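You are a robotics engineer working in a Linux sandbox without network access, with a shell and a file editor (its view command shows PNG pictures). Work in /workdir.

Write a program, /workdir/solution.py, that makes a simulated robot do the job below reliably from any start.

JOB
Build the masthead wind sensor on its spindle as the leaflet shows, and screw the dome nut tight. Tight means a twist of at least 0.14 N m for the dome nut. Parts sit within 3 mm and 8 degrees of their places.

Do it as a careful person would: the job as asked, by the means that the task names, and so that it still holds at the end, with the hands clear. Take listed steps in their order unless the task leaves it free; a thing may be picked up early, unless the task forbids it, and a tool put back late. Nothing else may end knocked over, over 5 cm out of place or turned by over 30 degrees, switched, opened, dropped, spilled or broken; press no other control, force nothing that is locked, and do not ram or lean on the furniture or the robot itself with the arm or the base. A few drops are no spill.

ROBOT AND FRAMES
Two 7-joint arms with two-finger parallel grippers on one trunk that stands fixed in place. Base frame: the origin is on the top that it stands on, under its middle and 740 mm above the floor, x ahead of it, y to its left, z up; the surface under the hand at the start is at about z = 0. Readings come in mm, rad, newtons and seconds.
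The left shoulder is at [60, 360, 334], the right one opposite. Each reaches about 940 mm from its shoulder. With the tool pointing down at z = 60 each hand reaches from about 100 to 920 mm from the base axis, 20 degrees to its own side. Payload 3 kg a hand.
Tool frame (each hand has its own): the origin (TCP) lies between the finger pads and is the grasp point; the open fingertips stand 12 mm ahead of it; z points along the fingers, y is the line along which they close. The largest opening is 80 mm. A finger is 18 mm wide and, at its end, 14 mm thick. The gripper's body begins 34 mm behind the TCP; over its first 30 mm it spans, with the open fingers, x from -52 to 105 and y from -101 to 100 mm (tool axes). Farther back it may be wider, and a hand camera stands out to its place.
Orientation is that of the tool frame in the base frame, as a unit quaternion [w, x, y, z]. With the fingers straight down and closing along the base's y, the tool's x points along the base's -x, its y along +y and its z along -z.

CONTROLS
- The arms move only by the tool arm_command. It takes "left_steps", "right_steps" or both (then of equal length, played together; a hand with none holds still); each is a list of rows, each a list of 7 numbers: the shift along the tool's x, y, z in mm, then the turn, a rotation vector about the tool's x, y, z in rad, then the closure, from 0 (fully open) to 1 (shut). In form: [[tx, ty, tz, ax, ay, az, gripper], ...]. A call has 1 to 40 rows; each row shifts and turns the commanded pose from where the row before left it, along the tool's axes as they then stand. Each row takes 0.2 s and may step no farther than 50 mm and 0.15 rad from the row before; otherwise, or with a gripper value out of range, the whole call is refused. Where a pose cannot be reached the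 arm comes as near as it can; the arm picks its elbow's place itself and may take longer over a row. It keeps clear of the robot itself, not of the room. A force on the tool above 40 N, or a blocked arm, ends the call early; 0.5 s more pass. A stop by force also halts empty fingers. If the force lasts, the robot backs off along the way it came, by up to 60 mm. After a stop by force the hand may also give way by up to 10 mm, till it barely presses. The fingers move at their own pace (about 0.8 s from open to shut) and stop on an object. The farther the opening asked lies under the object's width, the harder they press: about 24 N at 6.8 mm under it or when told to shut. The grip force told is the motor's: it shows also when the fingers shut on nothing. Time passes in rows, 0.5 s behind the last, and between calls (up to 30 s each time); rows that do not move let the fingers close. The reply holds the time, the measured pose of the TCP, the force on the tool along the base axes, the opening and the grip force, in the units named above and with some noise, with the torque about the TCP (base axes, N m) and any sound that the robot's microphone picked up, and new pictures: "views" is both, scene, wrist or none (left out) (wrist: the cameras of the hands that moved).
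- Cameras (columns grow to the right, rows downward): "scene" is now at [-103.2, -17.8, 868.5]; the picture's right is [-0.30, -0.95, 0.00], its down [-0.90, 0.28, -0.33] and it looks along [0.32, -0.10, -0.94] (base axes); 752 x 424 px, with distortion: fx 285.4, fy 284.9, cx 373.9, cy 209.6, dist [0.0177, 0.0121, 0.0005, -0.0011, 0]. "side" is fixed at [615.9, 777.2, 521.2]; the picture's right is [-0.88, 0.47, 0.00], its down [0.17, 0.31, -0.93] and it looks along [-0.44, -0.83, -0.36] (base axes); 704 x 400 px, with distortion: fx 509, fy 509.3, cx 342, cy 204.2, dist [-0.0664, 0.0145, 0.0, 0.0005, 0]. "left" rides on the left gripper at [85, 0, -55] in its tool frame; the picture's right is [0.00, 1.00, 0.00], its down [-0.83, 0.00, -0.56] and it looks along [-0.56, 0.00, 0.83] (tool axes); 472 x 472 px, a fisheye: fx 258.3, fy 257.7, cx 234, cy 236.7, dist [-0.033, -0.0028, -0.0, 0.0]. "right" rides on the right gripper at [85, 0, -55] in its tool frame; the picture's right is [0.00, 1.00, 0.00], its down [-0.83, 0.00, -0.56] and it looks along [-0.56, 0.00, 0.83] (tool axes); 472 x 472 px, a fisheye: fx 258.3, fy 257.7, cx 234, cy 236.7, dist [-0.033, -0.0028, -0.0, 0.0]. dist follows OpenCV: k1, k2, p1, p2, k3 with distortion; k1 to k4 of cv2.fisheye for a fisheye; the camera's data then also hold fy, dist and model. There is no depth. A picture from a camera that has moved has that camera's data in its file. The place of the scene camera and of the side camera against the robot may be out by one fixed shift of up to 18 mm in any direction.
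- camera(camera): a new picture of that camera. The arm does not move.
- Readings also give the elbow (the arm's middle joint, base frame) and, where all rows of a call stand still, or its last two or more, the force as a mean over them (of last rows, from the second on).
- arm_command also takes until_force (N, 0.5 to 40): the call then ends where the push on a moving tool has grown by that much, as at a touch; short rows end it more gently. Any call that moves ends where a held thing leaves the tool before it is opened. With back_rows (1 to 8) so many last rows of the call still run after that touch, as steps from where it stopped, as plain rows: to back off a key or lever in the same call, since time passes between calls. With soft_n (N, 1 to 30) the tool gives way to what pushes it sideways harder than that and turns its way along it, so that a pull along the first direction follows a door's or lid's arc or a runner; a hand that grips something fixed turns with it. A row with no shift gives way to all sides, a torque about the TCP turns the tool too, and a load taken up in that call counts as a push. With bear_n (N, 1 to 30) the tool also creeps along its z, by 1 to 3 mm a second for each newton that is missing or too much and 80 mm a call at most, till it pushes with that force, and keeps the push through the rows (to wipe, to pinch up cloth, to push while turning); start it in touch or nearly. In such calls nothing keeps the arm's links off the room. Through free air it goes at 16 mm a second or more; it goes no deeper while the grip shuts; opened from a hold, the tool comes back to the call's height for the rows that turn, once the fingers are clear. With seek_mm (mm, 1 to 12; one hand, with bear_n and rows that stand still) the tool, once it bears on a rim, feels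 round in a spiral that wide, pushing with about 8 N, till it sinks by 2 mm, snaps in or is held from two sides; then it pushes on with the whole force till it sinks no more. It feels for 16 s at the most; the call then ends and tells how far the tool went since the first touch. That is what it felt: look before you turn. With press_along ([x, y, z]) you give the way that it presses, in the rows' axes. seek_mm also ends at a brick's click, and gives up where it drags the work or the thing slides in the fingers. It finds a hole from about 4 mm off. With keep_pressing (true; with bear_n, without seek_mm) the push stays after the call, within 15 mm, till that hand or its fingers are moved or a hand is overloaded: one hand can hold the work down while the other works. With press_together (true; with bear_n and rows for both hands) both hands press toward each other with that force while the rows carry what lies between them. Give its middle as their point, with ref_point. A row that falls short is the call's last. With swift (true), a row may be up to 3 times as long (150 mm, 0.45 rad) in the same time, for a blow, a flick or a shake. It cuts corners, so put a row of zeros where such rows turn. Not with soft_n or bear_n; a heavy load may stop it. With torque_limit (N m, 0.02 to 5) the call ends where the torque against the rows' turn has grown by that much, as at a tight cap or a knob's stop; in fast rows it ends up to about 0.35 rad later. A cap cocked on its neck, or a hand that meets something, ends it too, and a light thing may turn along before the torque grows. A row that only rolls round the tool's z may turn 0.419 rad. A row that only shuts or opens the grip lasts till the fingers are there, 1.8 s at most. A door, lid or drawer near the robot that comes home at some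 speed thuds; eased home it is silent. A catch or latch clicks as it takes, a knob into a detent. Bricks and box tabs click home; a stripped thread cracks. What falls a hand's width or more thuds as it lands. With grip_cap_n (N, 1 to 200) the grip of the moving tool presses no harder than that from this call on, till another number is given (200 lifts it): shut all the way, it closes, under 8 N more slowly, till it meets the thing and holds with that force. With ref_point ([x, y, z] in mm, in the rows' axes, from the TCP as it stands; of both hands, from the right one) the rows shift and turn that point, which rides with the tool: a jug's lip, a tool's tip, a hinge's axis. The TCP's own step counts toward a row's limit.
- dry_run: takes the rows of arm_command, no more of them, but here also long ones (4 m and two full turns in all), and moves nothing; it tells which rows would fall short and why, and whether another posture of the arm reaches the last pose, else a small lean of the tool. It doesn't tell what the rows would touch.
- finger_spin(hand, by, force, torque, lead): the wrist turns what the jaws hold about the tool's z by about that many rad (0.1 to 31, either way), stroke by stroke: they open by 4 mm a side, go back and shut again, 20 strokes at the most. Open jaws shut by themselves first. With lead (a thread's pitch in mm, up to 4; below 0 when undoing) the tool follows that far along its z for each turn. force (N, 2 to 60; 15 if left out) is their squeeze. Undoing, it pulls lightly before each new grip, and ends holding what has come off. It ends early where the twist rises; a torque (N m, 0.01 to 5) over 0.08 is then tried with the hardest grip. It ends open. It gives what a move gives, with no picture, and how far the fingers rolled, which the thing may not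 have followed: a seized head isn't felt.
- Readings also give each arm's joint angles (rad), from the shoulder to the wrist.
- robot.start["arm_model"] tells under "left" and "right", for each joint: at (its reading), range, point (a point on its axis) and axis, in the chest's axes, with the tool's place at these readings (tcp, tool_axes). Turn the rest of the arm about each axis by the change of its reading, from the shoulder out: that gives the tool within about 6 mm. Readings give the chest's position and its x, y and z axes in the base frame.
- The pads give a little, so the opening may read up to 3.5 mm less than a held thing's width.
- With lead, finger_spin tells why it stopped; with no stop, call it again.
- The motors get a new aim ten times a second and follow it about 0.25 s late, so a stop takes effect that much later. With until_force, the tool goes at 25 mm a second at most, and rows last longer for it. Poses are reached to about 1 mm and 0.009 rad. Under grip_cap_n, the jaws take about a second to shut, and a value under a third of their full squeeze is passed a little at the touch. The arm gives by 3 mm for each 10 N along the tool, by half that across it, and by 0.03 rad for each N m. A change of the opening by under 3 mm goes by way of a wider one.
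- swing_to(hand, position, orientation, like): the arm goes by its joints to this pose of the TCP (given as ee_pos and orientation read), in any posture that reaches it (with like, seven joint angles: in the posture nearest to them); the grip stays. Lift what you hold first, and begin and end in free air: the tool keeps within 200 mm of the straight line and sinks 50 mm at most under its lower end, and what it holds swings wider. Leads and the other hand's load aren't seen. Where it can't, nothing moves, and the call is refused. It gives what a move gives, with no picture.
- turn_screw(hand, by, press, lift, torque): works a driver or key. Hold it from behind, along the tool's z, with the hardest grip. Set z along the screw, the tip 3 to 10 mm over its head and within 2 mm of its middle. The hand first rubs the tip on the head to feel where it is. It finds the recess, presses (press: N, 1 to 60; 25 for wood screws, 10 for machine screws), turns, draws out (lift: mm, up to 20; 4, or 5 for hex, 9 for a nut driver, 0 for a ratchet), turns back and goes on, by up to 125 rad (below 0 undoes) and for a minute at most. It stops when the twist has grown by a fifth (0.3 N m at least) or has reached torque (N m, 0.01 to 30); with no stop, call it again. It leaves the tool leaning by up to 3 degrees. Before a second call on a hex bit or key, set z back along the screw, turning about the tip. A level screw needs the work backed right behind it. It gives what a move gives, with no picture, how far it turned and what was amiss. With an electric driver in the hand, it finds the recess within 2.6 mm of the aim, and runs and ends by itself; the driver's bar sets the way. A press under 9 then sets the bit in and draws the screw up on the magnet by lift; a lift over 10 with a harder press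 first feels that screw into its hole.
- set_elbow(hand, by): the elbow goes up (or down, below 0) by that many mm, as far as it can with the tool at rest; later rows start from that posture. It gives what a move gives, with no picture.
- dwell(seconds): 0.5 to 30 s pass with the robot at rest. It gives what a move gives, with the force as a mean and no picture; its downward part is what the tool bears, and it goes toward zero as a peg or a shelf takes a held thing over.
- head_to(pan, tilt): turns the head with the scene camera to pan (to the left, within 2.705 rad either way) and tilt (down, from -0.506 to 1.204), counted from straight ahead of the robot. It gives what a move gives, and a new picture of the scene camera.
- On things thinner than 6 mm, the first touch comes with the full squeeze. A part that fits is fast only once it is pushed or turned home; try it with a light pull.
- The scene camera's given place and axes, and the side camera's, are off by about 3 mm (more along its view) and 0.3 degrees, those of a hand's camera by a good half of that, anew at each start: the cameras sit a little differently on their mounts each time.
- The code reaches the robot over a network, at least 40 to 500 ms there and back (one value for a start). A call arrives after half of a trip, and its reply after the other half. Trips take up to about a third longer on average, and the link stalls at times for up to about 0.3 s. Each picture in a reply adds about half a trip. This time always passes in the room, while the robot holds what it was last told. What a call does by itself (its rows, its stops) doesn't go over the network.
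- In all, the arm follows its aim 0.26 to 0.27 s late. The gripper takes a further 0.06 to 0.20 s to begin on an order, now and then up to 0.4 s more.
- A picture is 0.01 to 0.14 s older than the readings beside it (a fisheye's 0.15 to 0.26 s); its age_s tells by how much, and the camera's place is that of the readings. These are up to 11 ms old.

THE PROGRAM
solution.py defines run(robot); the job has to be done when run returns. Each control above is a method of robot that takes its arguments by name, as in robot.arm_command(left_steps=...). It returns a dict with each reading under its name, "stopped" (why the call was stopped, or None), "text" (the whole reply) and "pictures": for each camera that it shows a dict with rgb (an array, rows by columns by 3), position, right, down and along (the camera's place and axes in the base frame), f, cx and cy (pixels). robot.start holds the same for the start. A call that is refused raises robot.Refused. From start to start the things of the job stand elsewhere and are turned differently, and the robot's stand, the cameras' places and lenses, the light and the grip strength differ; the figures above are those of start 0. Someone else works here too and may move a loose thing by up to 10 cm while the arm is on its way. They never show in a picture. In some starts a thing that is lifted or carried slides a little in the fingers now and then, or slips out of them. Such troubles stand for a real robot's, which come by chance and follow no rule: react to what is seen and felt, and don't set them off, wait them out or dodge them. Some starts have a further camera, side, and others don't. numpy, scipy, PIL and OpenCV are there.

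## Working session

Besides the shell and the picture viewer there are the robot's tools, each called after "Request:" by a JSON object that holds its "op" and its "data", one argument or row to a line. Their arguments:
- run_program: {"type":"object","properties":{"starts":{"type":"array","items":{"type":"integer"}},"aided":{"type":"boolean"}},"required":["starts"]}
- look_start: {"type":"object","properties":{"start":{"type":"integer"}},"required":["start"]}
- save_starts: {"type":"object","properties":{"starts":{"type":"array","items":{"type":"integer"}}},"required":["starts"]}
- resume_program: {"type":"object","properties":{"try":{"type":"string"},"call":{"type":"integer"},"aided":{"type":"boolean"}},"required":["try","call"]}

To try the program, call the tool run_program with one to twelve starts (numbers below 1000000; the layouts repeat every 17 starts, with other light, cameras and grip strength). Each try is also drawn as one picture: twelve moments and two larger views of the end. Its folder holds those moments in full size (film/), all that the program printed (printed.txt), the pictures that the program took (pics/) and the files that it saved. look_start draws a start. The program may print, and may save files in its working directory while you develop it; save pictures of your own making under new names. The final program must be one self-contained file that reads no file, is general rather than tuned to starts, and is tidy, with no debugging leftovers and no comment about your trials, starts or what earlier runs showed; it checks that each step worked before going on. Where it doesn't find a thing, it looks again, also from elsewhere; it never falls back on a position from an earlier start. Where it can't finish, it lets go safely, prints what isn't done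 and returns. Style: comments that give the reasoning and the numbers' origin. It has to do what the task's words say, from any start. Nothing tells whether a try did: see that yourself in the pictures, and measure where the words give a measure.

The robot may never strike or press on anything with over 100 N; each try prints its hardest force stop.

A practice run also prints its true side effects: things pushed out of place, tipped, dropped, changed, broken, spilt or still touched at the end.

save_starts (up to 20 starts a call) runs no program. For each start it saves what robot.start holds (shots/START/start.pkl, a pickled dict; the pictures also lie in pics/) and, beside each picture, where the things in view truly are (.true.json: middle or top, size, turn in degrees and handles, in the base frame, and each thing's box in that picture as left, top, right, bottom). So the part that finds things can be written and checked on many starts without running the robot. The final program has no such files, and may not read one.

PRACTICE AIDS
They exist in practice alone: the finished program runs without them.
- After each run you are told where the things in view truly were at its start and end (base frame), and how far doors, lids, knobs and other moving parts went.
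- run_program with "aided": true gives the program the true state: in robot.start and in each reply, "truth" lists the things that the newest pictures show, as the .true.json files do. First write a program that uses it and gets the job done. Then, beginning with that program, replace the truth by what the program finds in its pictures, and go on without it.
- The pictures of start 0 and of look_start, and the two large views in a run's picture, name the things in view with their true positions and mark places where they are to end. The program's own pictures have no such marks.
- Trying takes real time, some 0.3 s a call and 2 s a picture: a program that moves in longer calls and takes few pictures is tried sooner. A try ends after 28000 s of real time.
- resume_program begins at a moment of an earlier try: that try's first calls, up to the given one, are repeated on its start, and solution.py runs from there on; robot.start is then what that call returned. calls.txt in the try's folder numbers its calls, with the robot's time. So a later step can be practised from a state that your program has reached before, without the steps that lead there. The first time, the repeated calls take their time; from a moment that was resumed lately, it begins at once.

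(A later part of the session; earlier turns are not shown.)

View /workdir/v/scenes0.png

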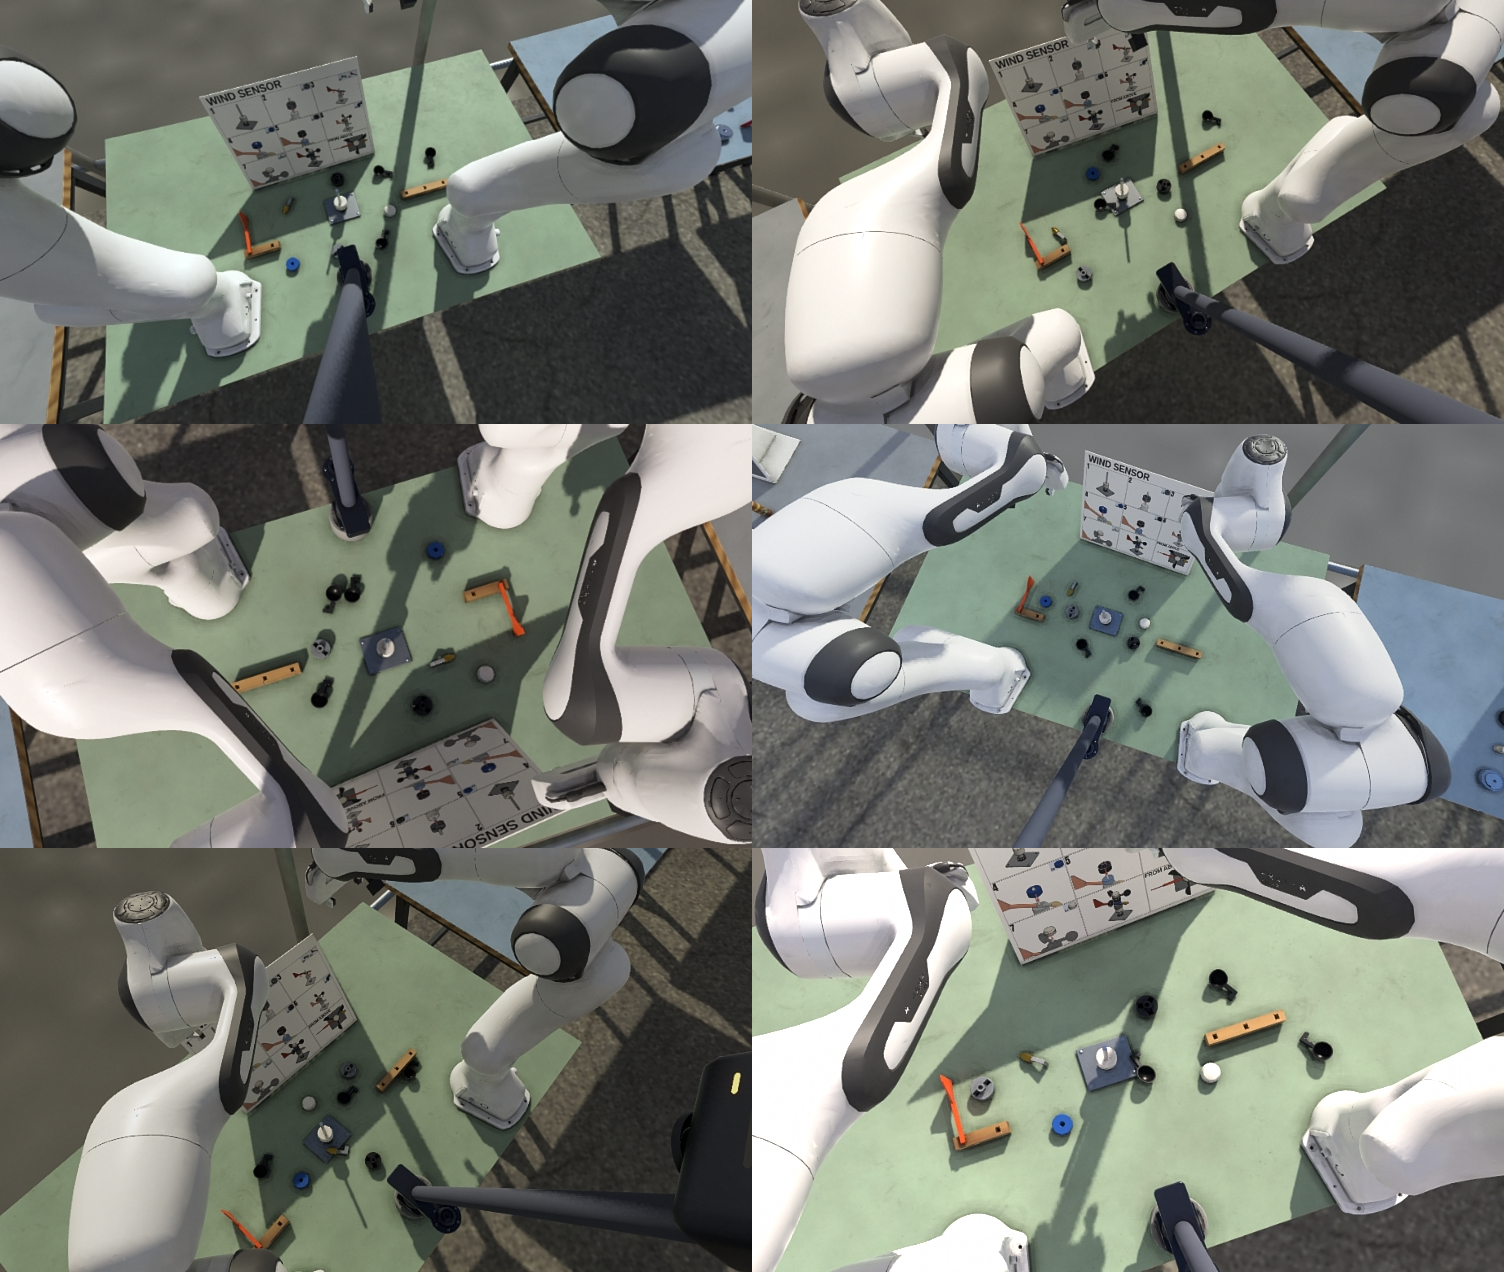

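View /workdir/v/scenes1.png

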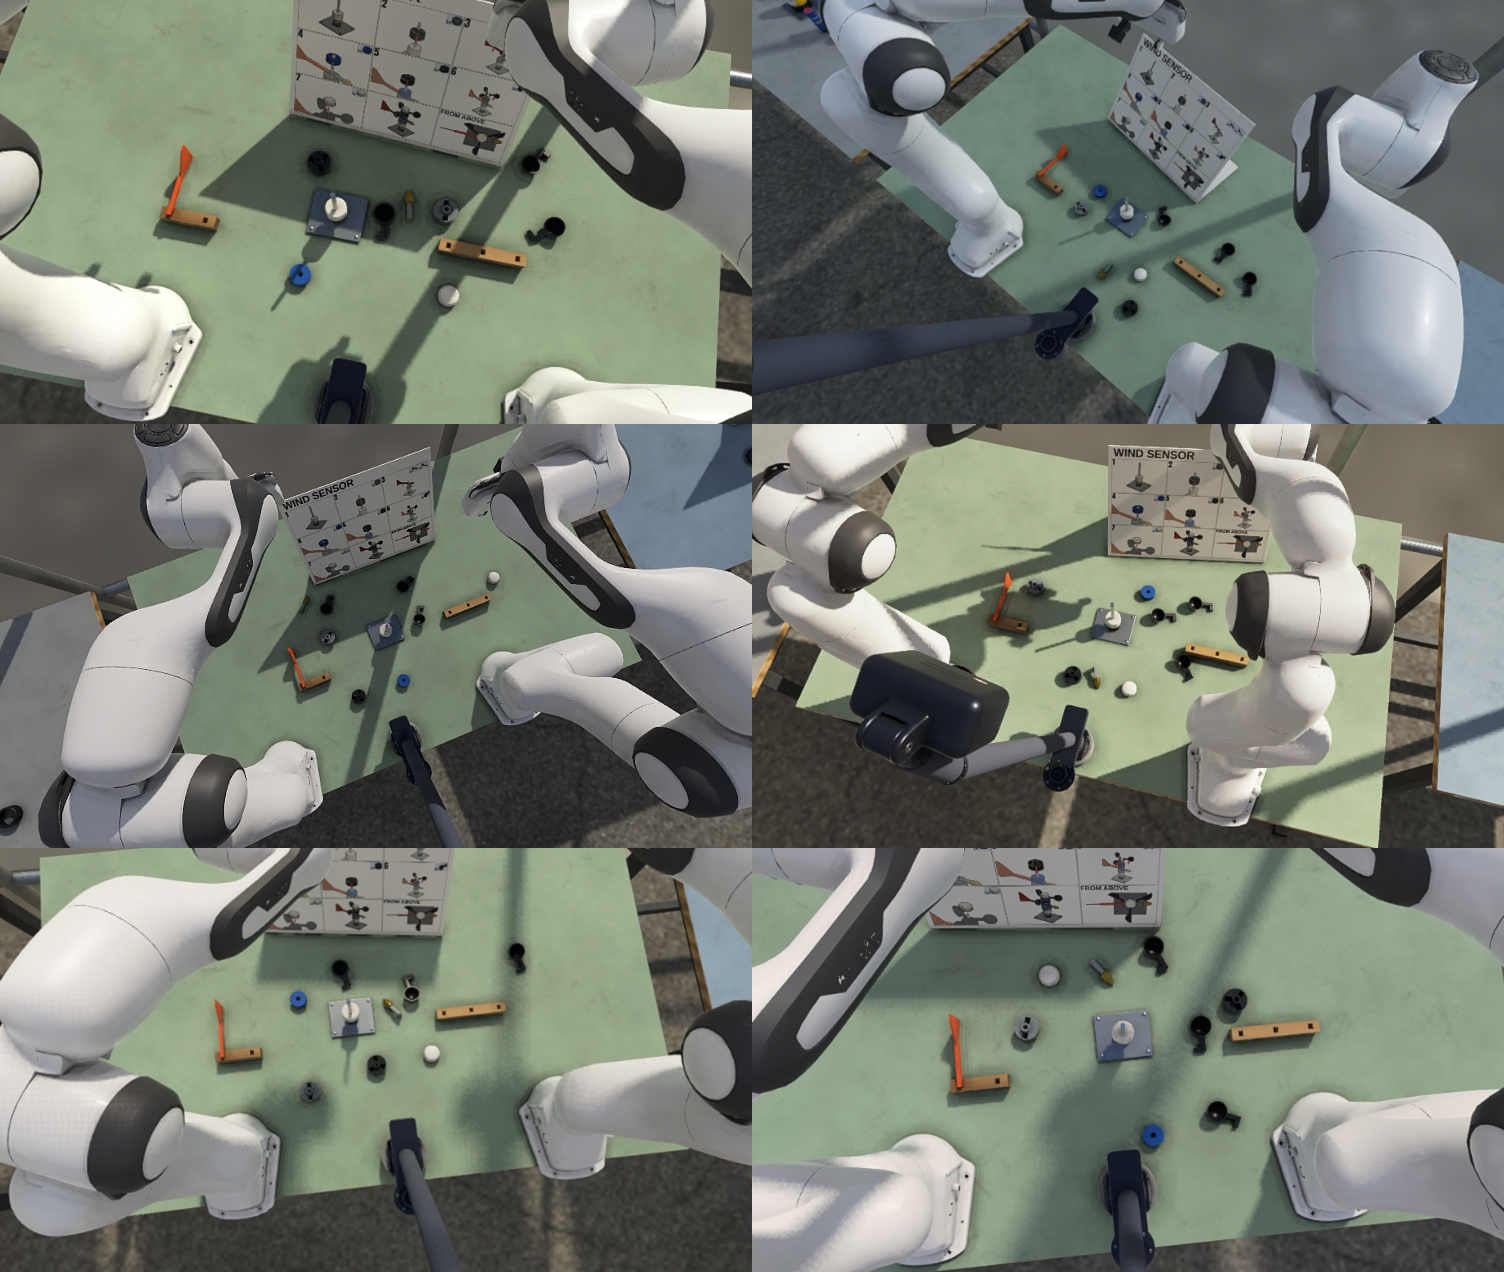

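View /workdir/v/scenes2.png

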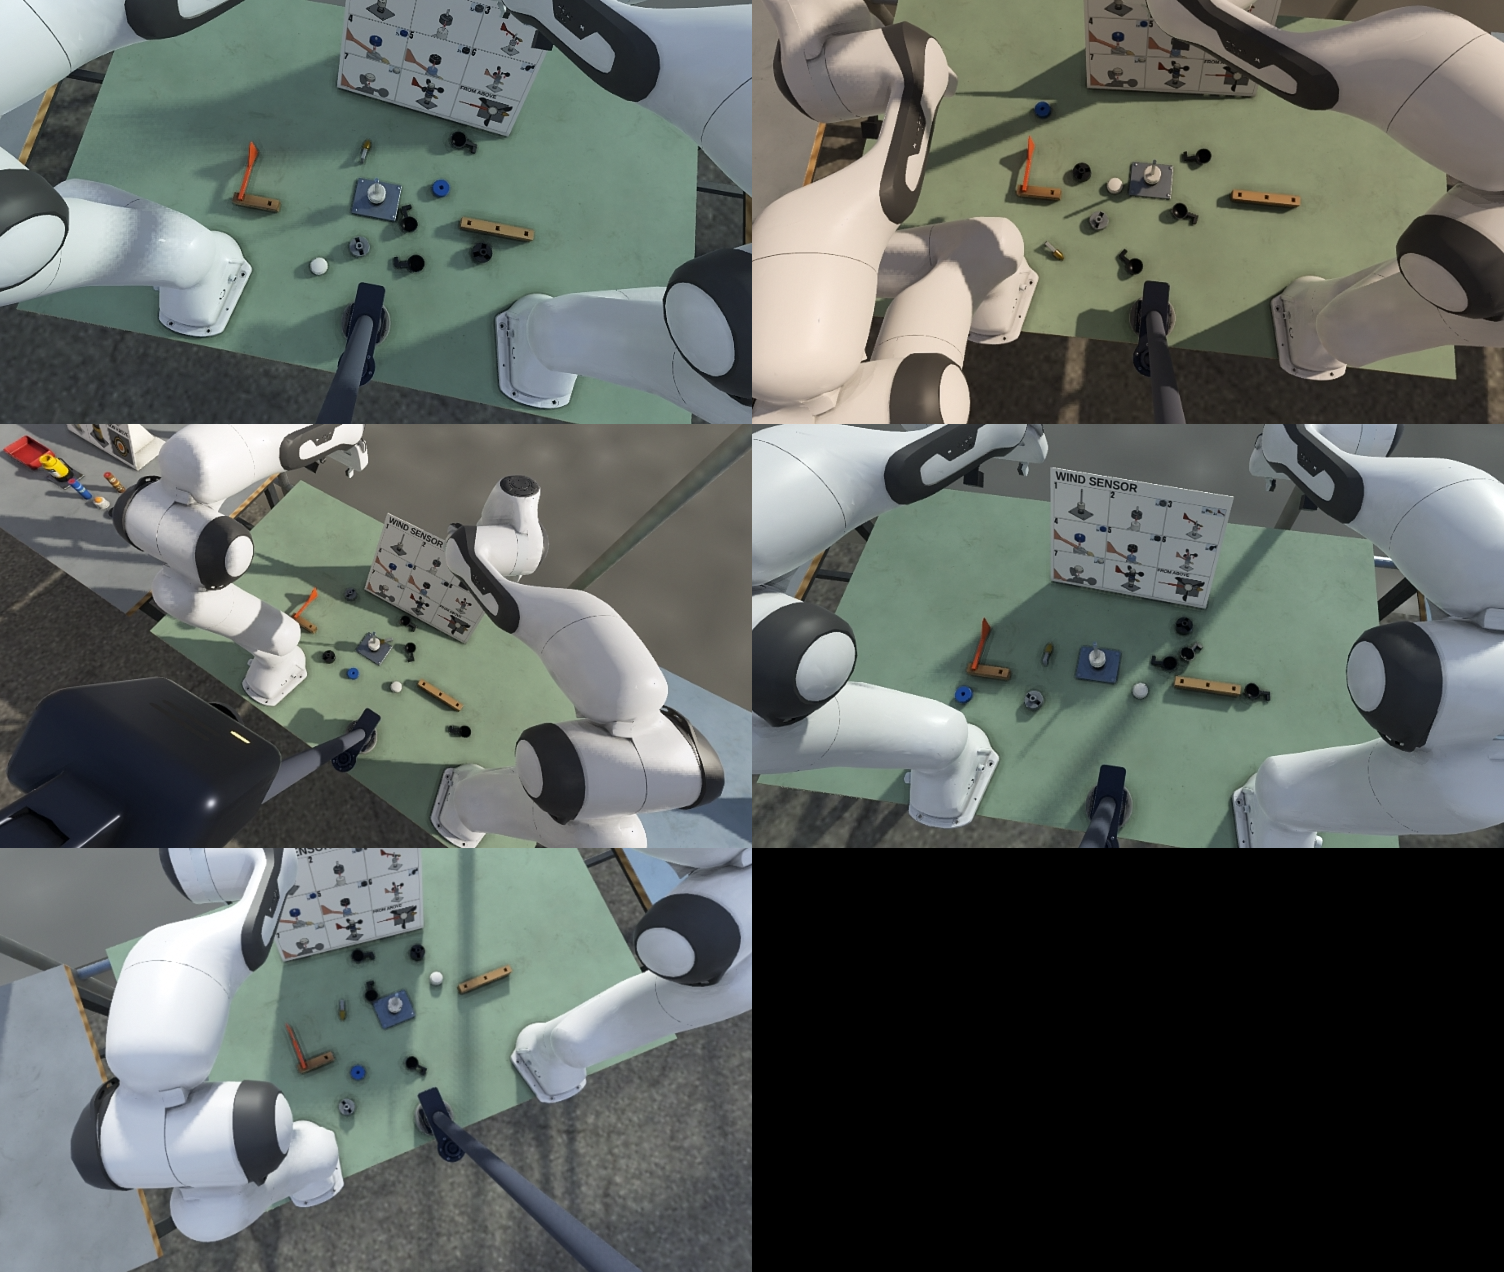

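```bash
cd /workdir; mkdir -p dev; cat > dev/lib.py <<'EOF'
import numpy as np, cv2, pickle, time
from scipy.spatial.transform import Rotation as Rot

def unit(v):
    v = np.asarray(v, float); return v / np.linalg.norm(v)
def quat_to_R(q):
    return Rot.from_quat([q[1], q[2], q[3], q[0]]).as_matrix()
def R_to_quat(R):
    x, y, z, w = Rot.from_matrix(R).as_quat(); return [w, x, y, z]
def rotv(v):
    return Rot.from_rotvec(v).as_matrix()
def Rz(a): return rotv([0, 0, a])
def Ry(a): return rotv([0, a, 0])
def Rx(a): return rotv([a, 0, 0])
DOWN = np.diag([-1., 1., -1.])
CAM_AT = np.array([85., 0, -55])
CAM_R = np.array([[0, 1, 0], [-0.8268, 0, -0.5624], [-0.5624, 0, 0.8268]]).T
rad = np.radians

class Bot:
    def __init__(s, robot):
        s.r = robot; s.last = dict(robot.start); s.grip = {'left': 0., 'right': 0.}; s.n = 0
    def take(s, rep):
        s.last.update(rep); return rep
    def pose(s, h):
        return np.array(s.last[h + '_ee_pos'], float), quat_to_R(s.last[h + '_orientation'])
    def rows(s, h, pts, step=40., turn=0.14, g=None):
        p, R = s.pose(h); out = []
        g = s.grip[h] if g is None else g
        for p1, R1 in pts:
            p1 = np.asarray(p1, float)
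            w = Rot.from_matrix(R.T @ R1).as_rotvec()
            n = int(max(1, np.ceil(np.linalg.norm(p1 - p) / step), np.ceil(np.linalg.norm(w) / turn)))
            d = (p1 - p) / n
            for i in range(n):
                out.append([*map(float, R.T @ d), *map(float, w / n), g]); R = R @ rotv(w / n)
            p = p1
        return out
    def send(s, h, rows, **kw):
        kw.setdefault('views', 'none')
        for i in range(0, len(rows), 40):
            rep = s.take(s.r.arm_command(**{h + '_steps': rows[i:i + 40]}, **kw))
            if rep['stopped']:
                print('STOP', h, rep['stopped']); break
        s.grip[h] = rows[-1][6]
        return rep
    def go(s, h, p, R=None, step=40., turn=0.14, g=None, **kw):
        R = s.pose(h)[1] if R is None else R
        return s.send(h, s.rows(h, [(p, R)], step, turn, g), **kw)
    def path(s, h, pts, step=40., turn=0.14, g=None, **kw):
        return s.send(h, s.rows(h, pts, step, turn, g), **kw)
    def setgrip(s, h, g, **kw):
        return s.send(h, [[0, 0, 0, 0, 0, 0, float(g)]], **kw)
    def shot(s, c, tag=None):
        rep = s.take(s.r.camera(camera=c))
        pic = rep['pictures'][c]
        if tag:
            d = dict(pic); d['truth'] = rep.get('truth'); d['state'] = {k: v for k, v in s.last.items() if k not in ('pictures', 'text', 'arm_model', 'truth')}
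            pickle.dump(d, open(f'{tag}.pkl', 'wb'))
        return pic
    def cam_pose(s, at, R):
        return np.asarray(at, float) - R @ CAM_AT, R
    def show(s, h, tag=''):
        p, R = s.pose(h); L = s.last
        print(tag, h, 't', L['clock'], p.round(1), 'z', R[:, 2].round(3), 'x', R[:, 0].round(3), 'F', L[h + '_force'], 'T', L[h + '_torque'], 'open', L[h + '_opening'], L[h + '_grip_force'], 'q', L[h + '_joint angles'])
EOF
cat > dev/e1.py <<'EOF'
def run(robot):
    import os,sys
    print(os.getcwd(), os.listdir('.'), sys.version, os.path.exists('/workdir/dev/lib.py'))
    b = Bot(robot)
    T = {t['name']: t for t in robot.start['truth']} if isinstance(robot.start['truth'], list) else print(robot.start['truth'])
    L = T['leaflet']; c = np.array(L['centre']); yaw = rad(L['yaw'] + 90)
    print(L)
    h = 'right'
    R = Rz(yaw) @ Ry(-rad(28)) @ DOWN
    look = R @ CAM_R[:, 2]
    print(look)
    p, _ = b.pose(h)
    first = True
    for i, z in enumerate([215, 140, 60]):
        for j, y in enumerate([135, 0, -135] if i % 2 == 0 else [-135, 0, 135]):
            on = c * [1, 1, 0] + Rz(yaw) @ np.array([-96 + z * 0.47, y, z])
            P, _ = b.cam_pose(on - look * 150, R)
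            if first:
                b.go(h, [P[0], P[1], p[2]], R); first = False
            b.go(h, P, R)
            b.show(h)
            b.shot(h, f'leaf_{i}_{y}')
    b.go(h, b.pose(h)[0] + [0, 0, 150])
EOF
cat dev/lib.py dev/e1.py > solution.py
```

```text
(no output)
```

Request:
{"op": "run_program", "data": {
  "starts": [2],
  "aided": true
}}

```text
start 2: the program ran to its end; ended at 19 s after 20 calls; force stops 2, the hardest at 62 N; side effects: none; picture: runs/002_start2/film.png
truly, at the start (base frame, mm): vane hub middle [274.0, -157.0, 15.0], turned 32.0 degrees; spacer collar middle [132.0, 164.0, 8.0], turned 140.0 degrees; cup hub middle [461.0, 19.0, 15.0], turned 30.0 degrees; tail fin middle [318.0, 272.0, 34.0], turned 0.0 degrees; nose weight middle [380.0, 96.0, 7.0], turned 94.0 degrees; cup arm middle [166.0, -50.0, 7.0], turned -17.0 degrees; cup arm middle [371.0, -185.0, 7.0], turned -31.0 degrees; cup arm middle [171.0, -97.0, 7.0], turned 151.0 degrees; dome nut middle [439.0, 176.0, 11.0], turned 133.0 degrees; leaflet middle [648.0, -41.0, 133.0], turned -85.0 degrees
truly, at the end (base frame, mm): vane hub middle [274.0, -157.0, 15.0], turned 32.0 degrees; spacer collar middle [132.0, 164.0, 8.0], turned 140.0 degrees; cup hub middle [461.0, 19.0, 15.0], turned 30.0 degrees; tail fin middle [318.0, 272.0, 34.0], turned 0.0 degrees; nose weight middle [380.0, 96.0, 7.0], turned 94.0 degrees; cup arm middle [166.0, -50.0, 7.0], turned -17.0 degrees; cup arm middle [371.0, -185.0, 7.0], turned -31.0 degrees; cup arm middle [171.0, -97.0, 7.0], turned 151.0 degrees; dome nut middle [439.0, 176.0, 11.0], turned 133.0 degrees; leaflet middle [648.0, -41.0, 133.0], turned -85.0 degrees
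/workdir/runs/002_start2 ['.link', 'solution.py', 'printed.txt', 'pics'] 3.13.15 (main, Aug  5 2026, 12:25:43) [GCC 15.3.0] True
{'name': 'leaflet', 'centre': [648.0, -41.0, 133.0], 'size': [420.0, 193.0, 265.0], 'yaw': -85.0, 'tilt': 0, 'foot_top_z': [0.0, 265.0]}
[ 0.88136215  0.0771092  -0.46599026]
STOP right stopped in row 9 (left hand): the force on the tool passed its limit at 62 N (the readings are from after the stop) (hand on the other arm); the commanded pose is now the measured one
STOP right stopped in row 3 (left hand): the force on the tool passed its limit at 46 N (the readings are from after the stop); the commanded pose is now the measured one
 right t 3.5 [628.   22.8 338. ] z [ 0.425  0.102 -0.899] x [-0.903 -0.016 -0.429] F [2.5, -3.8, 3.6] T [0.22, 0.33, 0.12] open 80.1 0.1 q [0.37, 0.234, 0.257, 1.894, -0.38, 0.628, 0.834]
 right t 4.9 [618.9 -43.7 274.8] z [ 0.458  0.033 -0.889] x [-0.885 -0.078 -0.459] F [0.5, 0.7, -0.3] T [-0.01, 0.02, 0.0] open 80.1 0.0 q [0.346, 0.197, 0.18, 2.108, -0.546, 0.463, 0.876]
 right t 6.5 [ 633.6 -179.4  275.8] z [ 0.468  0.042 -0.883] x [-0.879 -0.076 -0.47 ] F [0.0, -1.0, 0.4] T [0.02, 0.0, 0.04] open 80.1 0.1 q [0.166, 0.075, 0.126, 2.302, -0.356, 0.3, 0.518]
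 right t 7.9 [ 596.5 -179.7  202.3] z [ 0.469  0.039 -0.883] x [-0.879 -0.075 -0.47 ] F [-0.2, -0.4, -0.6] T [0.01, 0.0, -0.02] open 80.1 0.1 q [0.239, 0.148, 0.014, 2.416, -0.716, 0.126, 0.859]
 right t 9.5 [588.7 -45.2 199.7] z [ 0.466  0.037 -0.884] x [-0.881 -0.075 -0.468] F [0.0, 0.4, 0.4] T [0.01, -0.03, 0.0] open 80.1 0.0 q [0.452, 0.267, 0.056, 2.213, -0.789, 0.298, 1.138]
 right t 11.9 [572.7  88.5 202. ] z [ 0.469  0.039 -0.883] x [-0.879 -0.075 -0.47 ] F [0.7, 0.5, 0.2] T [0.02, -0.01, -0.01] open 80.1 0.0 q [0.623, 0.429, 0.117, 1.936, -0.757, 0.494, 1.26]
 right t 14.0 [535.7  81.5 122.4] z [ 0.468  0.041 -0.883] x [-0.879 -0.082 -0.47 ] F [0.8, -0.2, -0.9] T [0.02, -0.02, -0.01] open 80.1 0.0 q [0.724, 0.511, 0.01, 2.018, -0.96, 0.358, 1.508]
 right t 15.6 [547.6 -48.9 121.8] z [ 0.47   0.042 -0.882] x [-0.878 -0.076 -0.472] F [-0.1, 1.0, -0.4] T [-0.01, -0.02, 0.02] open 80.1 0.2 q [0.642, 0.375, -0.154, 2.258, -1.175, 0.15, 1.562]
 right t 17.2 [ 563.  -184.2  122.1] z [ 0.47   0.042 -0.882] x [-0.878 -0.076 -0.472] F [0.7, 0.0, 0.0] T [0.02, -0.01, 0.03] open 80.1 0.0 q [0.494, 0.33, -0.314, 2.34, -1.531, -0.038, 1.672]
```

```bash
cd /workdir; ls runs/002_start2 runs/002_start2/pics; cat > dev/vis.py <<'EOF'
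import numpy as np, cv2, pickle
from PIL import Image
def project(pic, P):
    P = np.asarray(P, float)
    d = P - np.asarray(pic['position'])
    x, y, z = d @ pic['right'], d @ pic['down'], d @ pic['along']
    k = pic['dist']
    if pic['model'] == 'fisheye':
        r = np.hypot(x, y) + 1e-9; th = np.arctan2(r, z); t2 = th * th
        s = th * (1 + t2 * (k[0] + t2 * (k[1] + t2 * (k[2] + t2 * k[3])))) / r
        a, b = x * s, y * s
    else:
        x, y = x / z, y / z; r2 = x * x + y * y
        s = 1 + r2 * (k[0] + r2 * (k[1] + r2 * k[4]))
        a = x * s + 2 * k[2] * x * y + k[3] * (r2 + 2 * x * x); b = y * s + k[2] * (r2 + 2 * y * y) + 2 * k[3] * x * y
    return np.stack([pic['f'] * a + pic['cx'], pic['fy'] * b + pic['cy']], -1)
def plane(pic, o, u, v, w, h, s, interp=cv2.INTER_CUBIC):
    a = (np.arange(int(w * s)) + .5) / s - w / 2; b = (np.arange(int(h * s)) + .5) / s - h / 2
    P = np.asarray(o) + a[None, :, None] * np.asarray(u) + b[:, None, None] * np.asarray(v)
    m = project(pic, P).astype(np.float32)
    return cv2.remap(np.ascontiguousarray(pic['rgb']), m[..., 0], m[..., 1], interp)
def load(f): return pickle.load(open(f, 'rb'))
def gamma(im, g=0.6): return (255 * (im / 255.) ** g).astype(np.uint8)
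def save(f, im): Image.fromarray(im).save(f)
def grid(ims, n):
    ims = list(ims)
    while len(ims) % n: ims.append(np.zeros_like(ims[0]))
    return np.vstack([np.hstack(ims[i:i + n]) for i in range(0, len(ims), n)])
EOF
python3 -c "
import sys; sys.path.insert(0,'dev')
from vis import *
ims=[]
for i in range(3):
  for y in (135,0,-135):
    p=load(f'runs/002_start2/leaf_{i}_{y}.pkl'); ims.append(p['rgb'][::-1,::-1])
save('v/a.png',grid(ims,3))
"
```

```text
runs/002_start2:
calls.txt
film
film.png
leaf_0_-135.pkl
leaf_0_0.pkl
leaf_0_135.pkl
leaf_1_-135.pkl
leaf_1_0.pkl
leaf_1_135.pkl
leaf_2_-135.pkl
leaf_2_0.pkl
leaf_2_135.pkl
pics
printed.txt
solution.py

runs/002_start2/pics:
000_left.json
000_left.png
000_right.json
000_right.png
000_scene.json
000_scene.png
000_side.json
000_side.png
003_right.json
003_right.png
005_right.json
005_right.png
008_right.json
008_right.png
010_right.json
010_right.png
012_right.json
012_right.png
015_right.json
015_right.png
017_right.json
017_right.png
019_right.json
019_right.png
022_right.json
022_right.png
```

View /workdir/v/a.png

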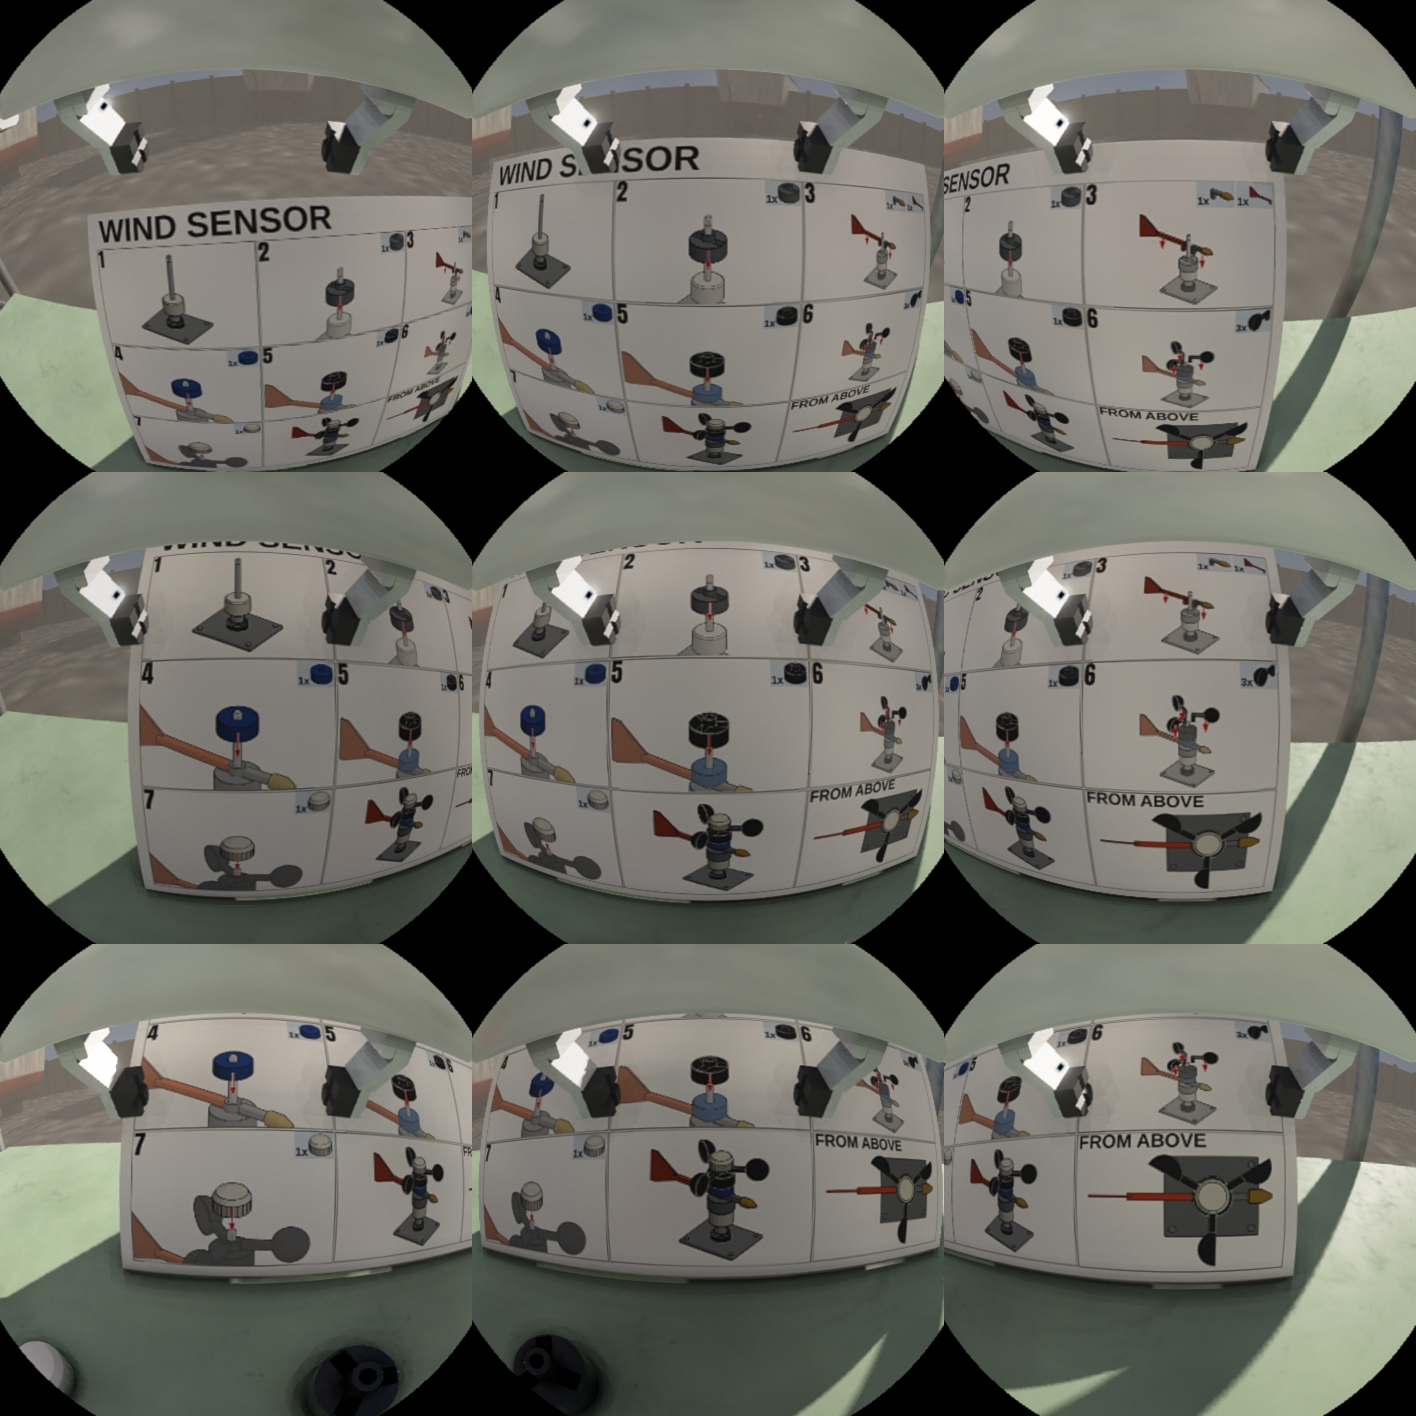

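```bash
cd /workdir; python3 -c "
import sys; sys.path.insert(0,'dev')
from vis import *
def crop(f,x,y,r=80,s=3):
    im=load('runs/002_start2/'+f+'.pkl')['rgb'][::-1,::-1]
    return gamma(cv2.resize(np.ascontiguousarray(im[y-r:y+r,x-r:x+r]),(500,500),interpolation=cv2.INTER_CUBIC),0.55)
save('v/a.png',grid([crop('leaf_0_0',236,255,55),crop('leaf_0_-135',240,250,65),crop('leaf_1_0',230,265,60),crop('leaf_1_-135',240,265,55),crop('leaf_2_0',240,260,65),crop('leaf_2_-135',240,260,100)],3))
"
```

```text
(no output)
```

View /workdir/v/a.png

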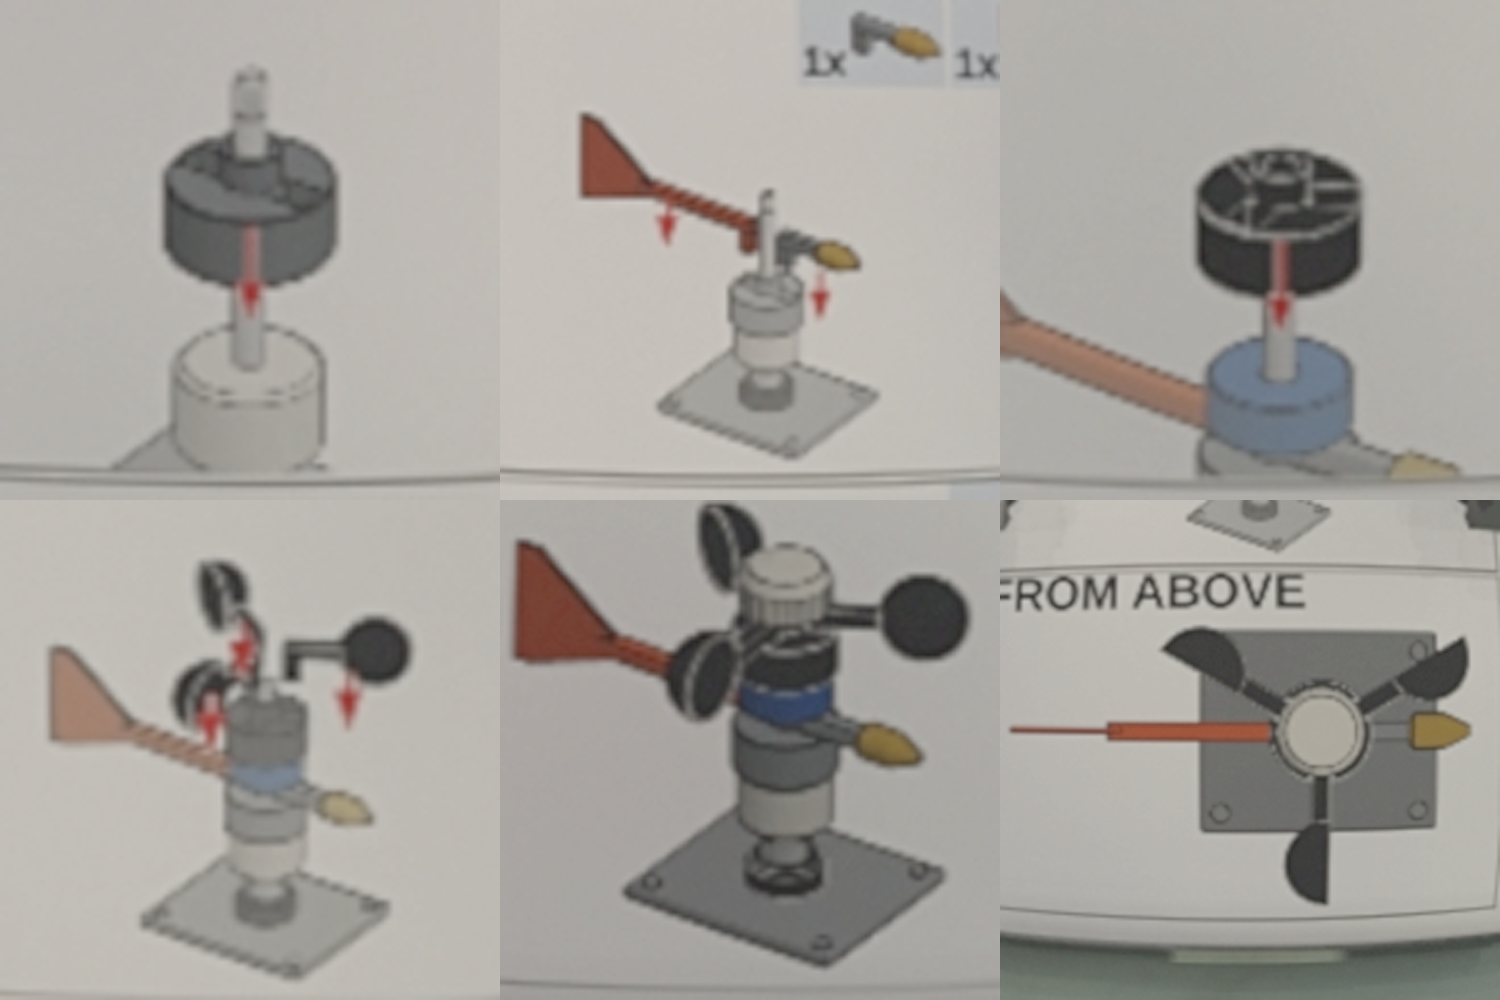

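View /workdir/runs/002_start2/film.png

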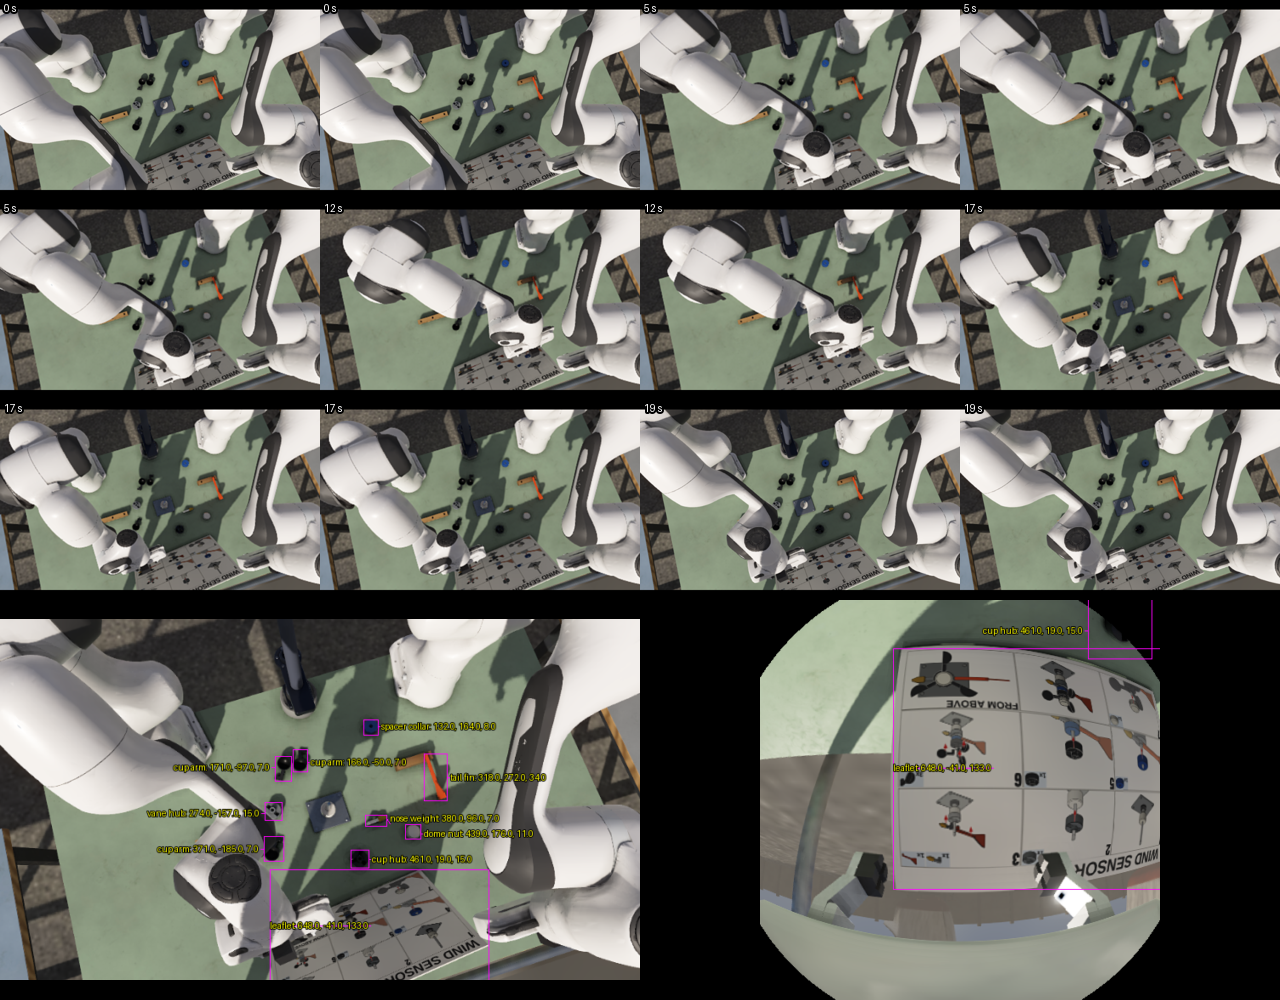

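```bash
cd /workdir; cat >> dev/vis.py <<'EOF'
def rays(pic, uv):
    uv = np.asarray(uv, np.float64).reshape(-1, 1, 2)
    K = np.array([[pic['f'], 0, pic['cx']], [0, pic['fy'], pic['cy']], [0, 0, 1.]])
    if pic['model'] == 'fisheye':
        n = cv2.fisheye.undistortPoints(uv, K, np.asarray(pic['dist'], float)).reshape(-1, 2)
    else:
        n = cv2.undistortPoints(uv, K, np.asarray(pic['dist'], float)).reshape(-1, 2)
    d = n[:, :1] * pic['right'] + n[:, 1:] * pic['down'] + pic['along']
    return d / np.linalg.norm(d, axis=1)[:, None]
def hit(pic, uv, z):
    d = rays(pic, uv); c = np.asarray(pic['position'])
    return c + d * ((z - c[2]) / d[:, 2])[:, None]
def virt(pic, P, fov_mm, n=400, up=(0, 0, 1), interp=cv2.INTER_CUBIC):
    a = np.asarray(P, float) - pic['position']; a /= np.linalg.norm(a)
    r = np.cross(a, up); r /= np.linalg.norm(r); d = np.cross(a, r)
    return plane(pic, P, r, d, fov_mm, fov_mm, n / fov_mm + 1e-9, interp)
EOF
python3 -c "
import sys; sys.path.insert(0,'dev')
from vis import *
ims=[]
for s in range(17):
    p=load(f'shots/{s}/start.pkl')['pictures']['scene']
    im=plane(p,[300,0,5],[0,-1,0],[-1,0,0],1000,700,0.37).copy()
    for x in range(0,700,100): cv2.line(im,(0,int((650-x)*.37)),(6,int((650-x)*.37)),(255,255,0))
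    cv2.putText(im,str(s),(5,15),0,.5,(255,255,0))
    ims.append(im)
save('v/a.png',grid(ims,4))
p=load(f'shots/2/start.pkl')['pictures']['scene']
print(hit(p,[[385,226]],5))
"
```

```text
[[319.60990942 -23.38491343   5.        ]]
```

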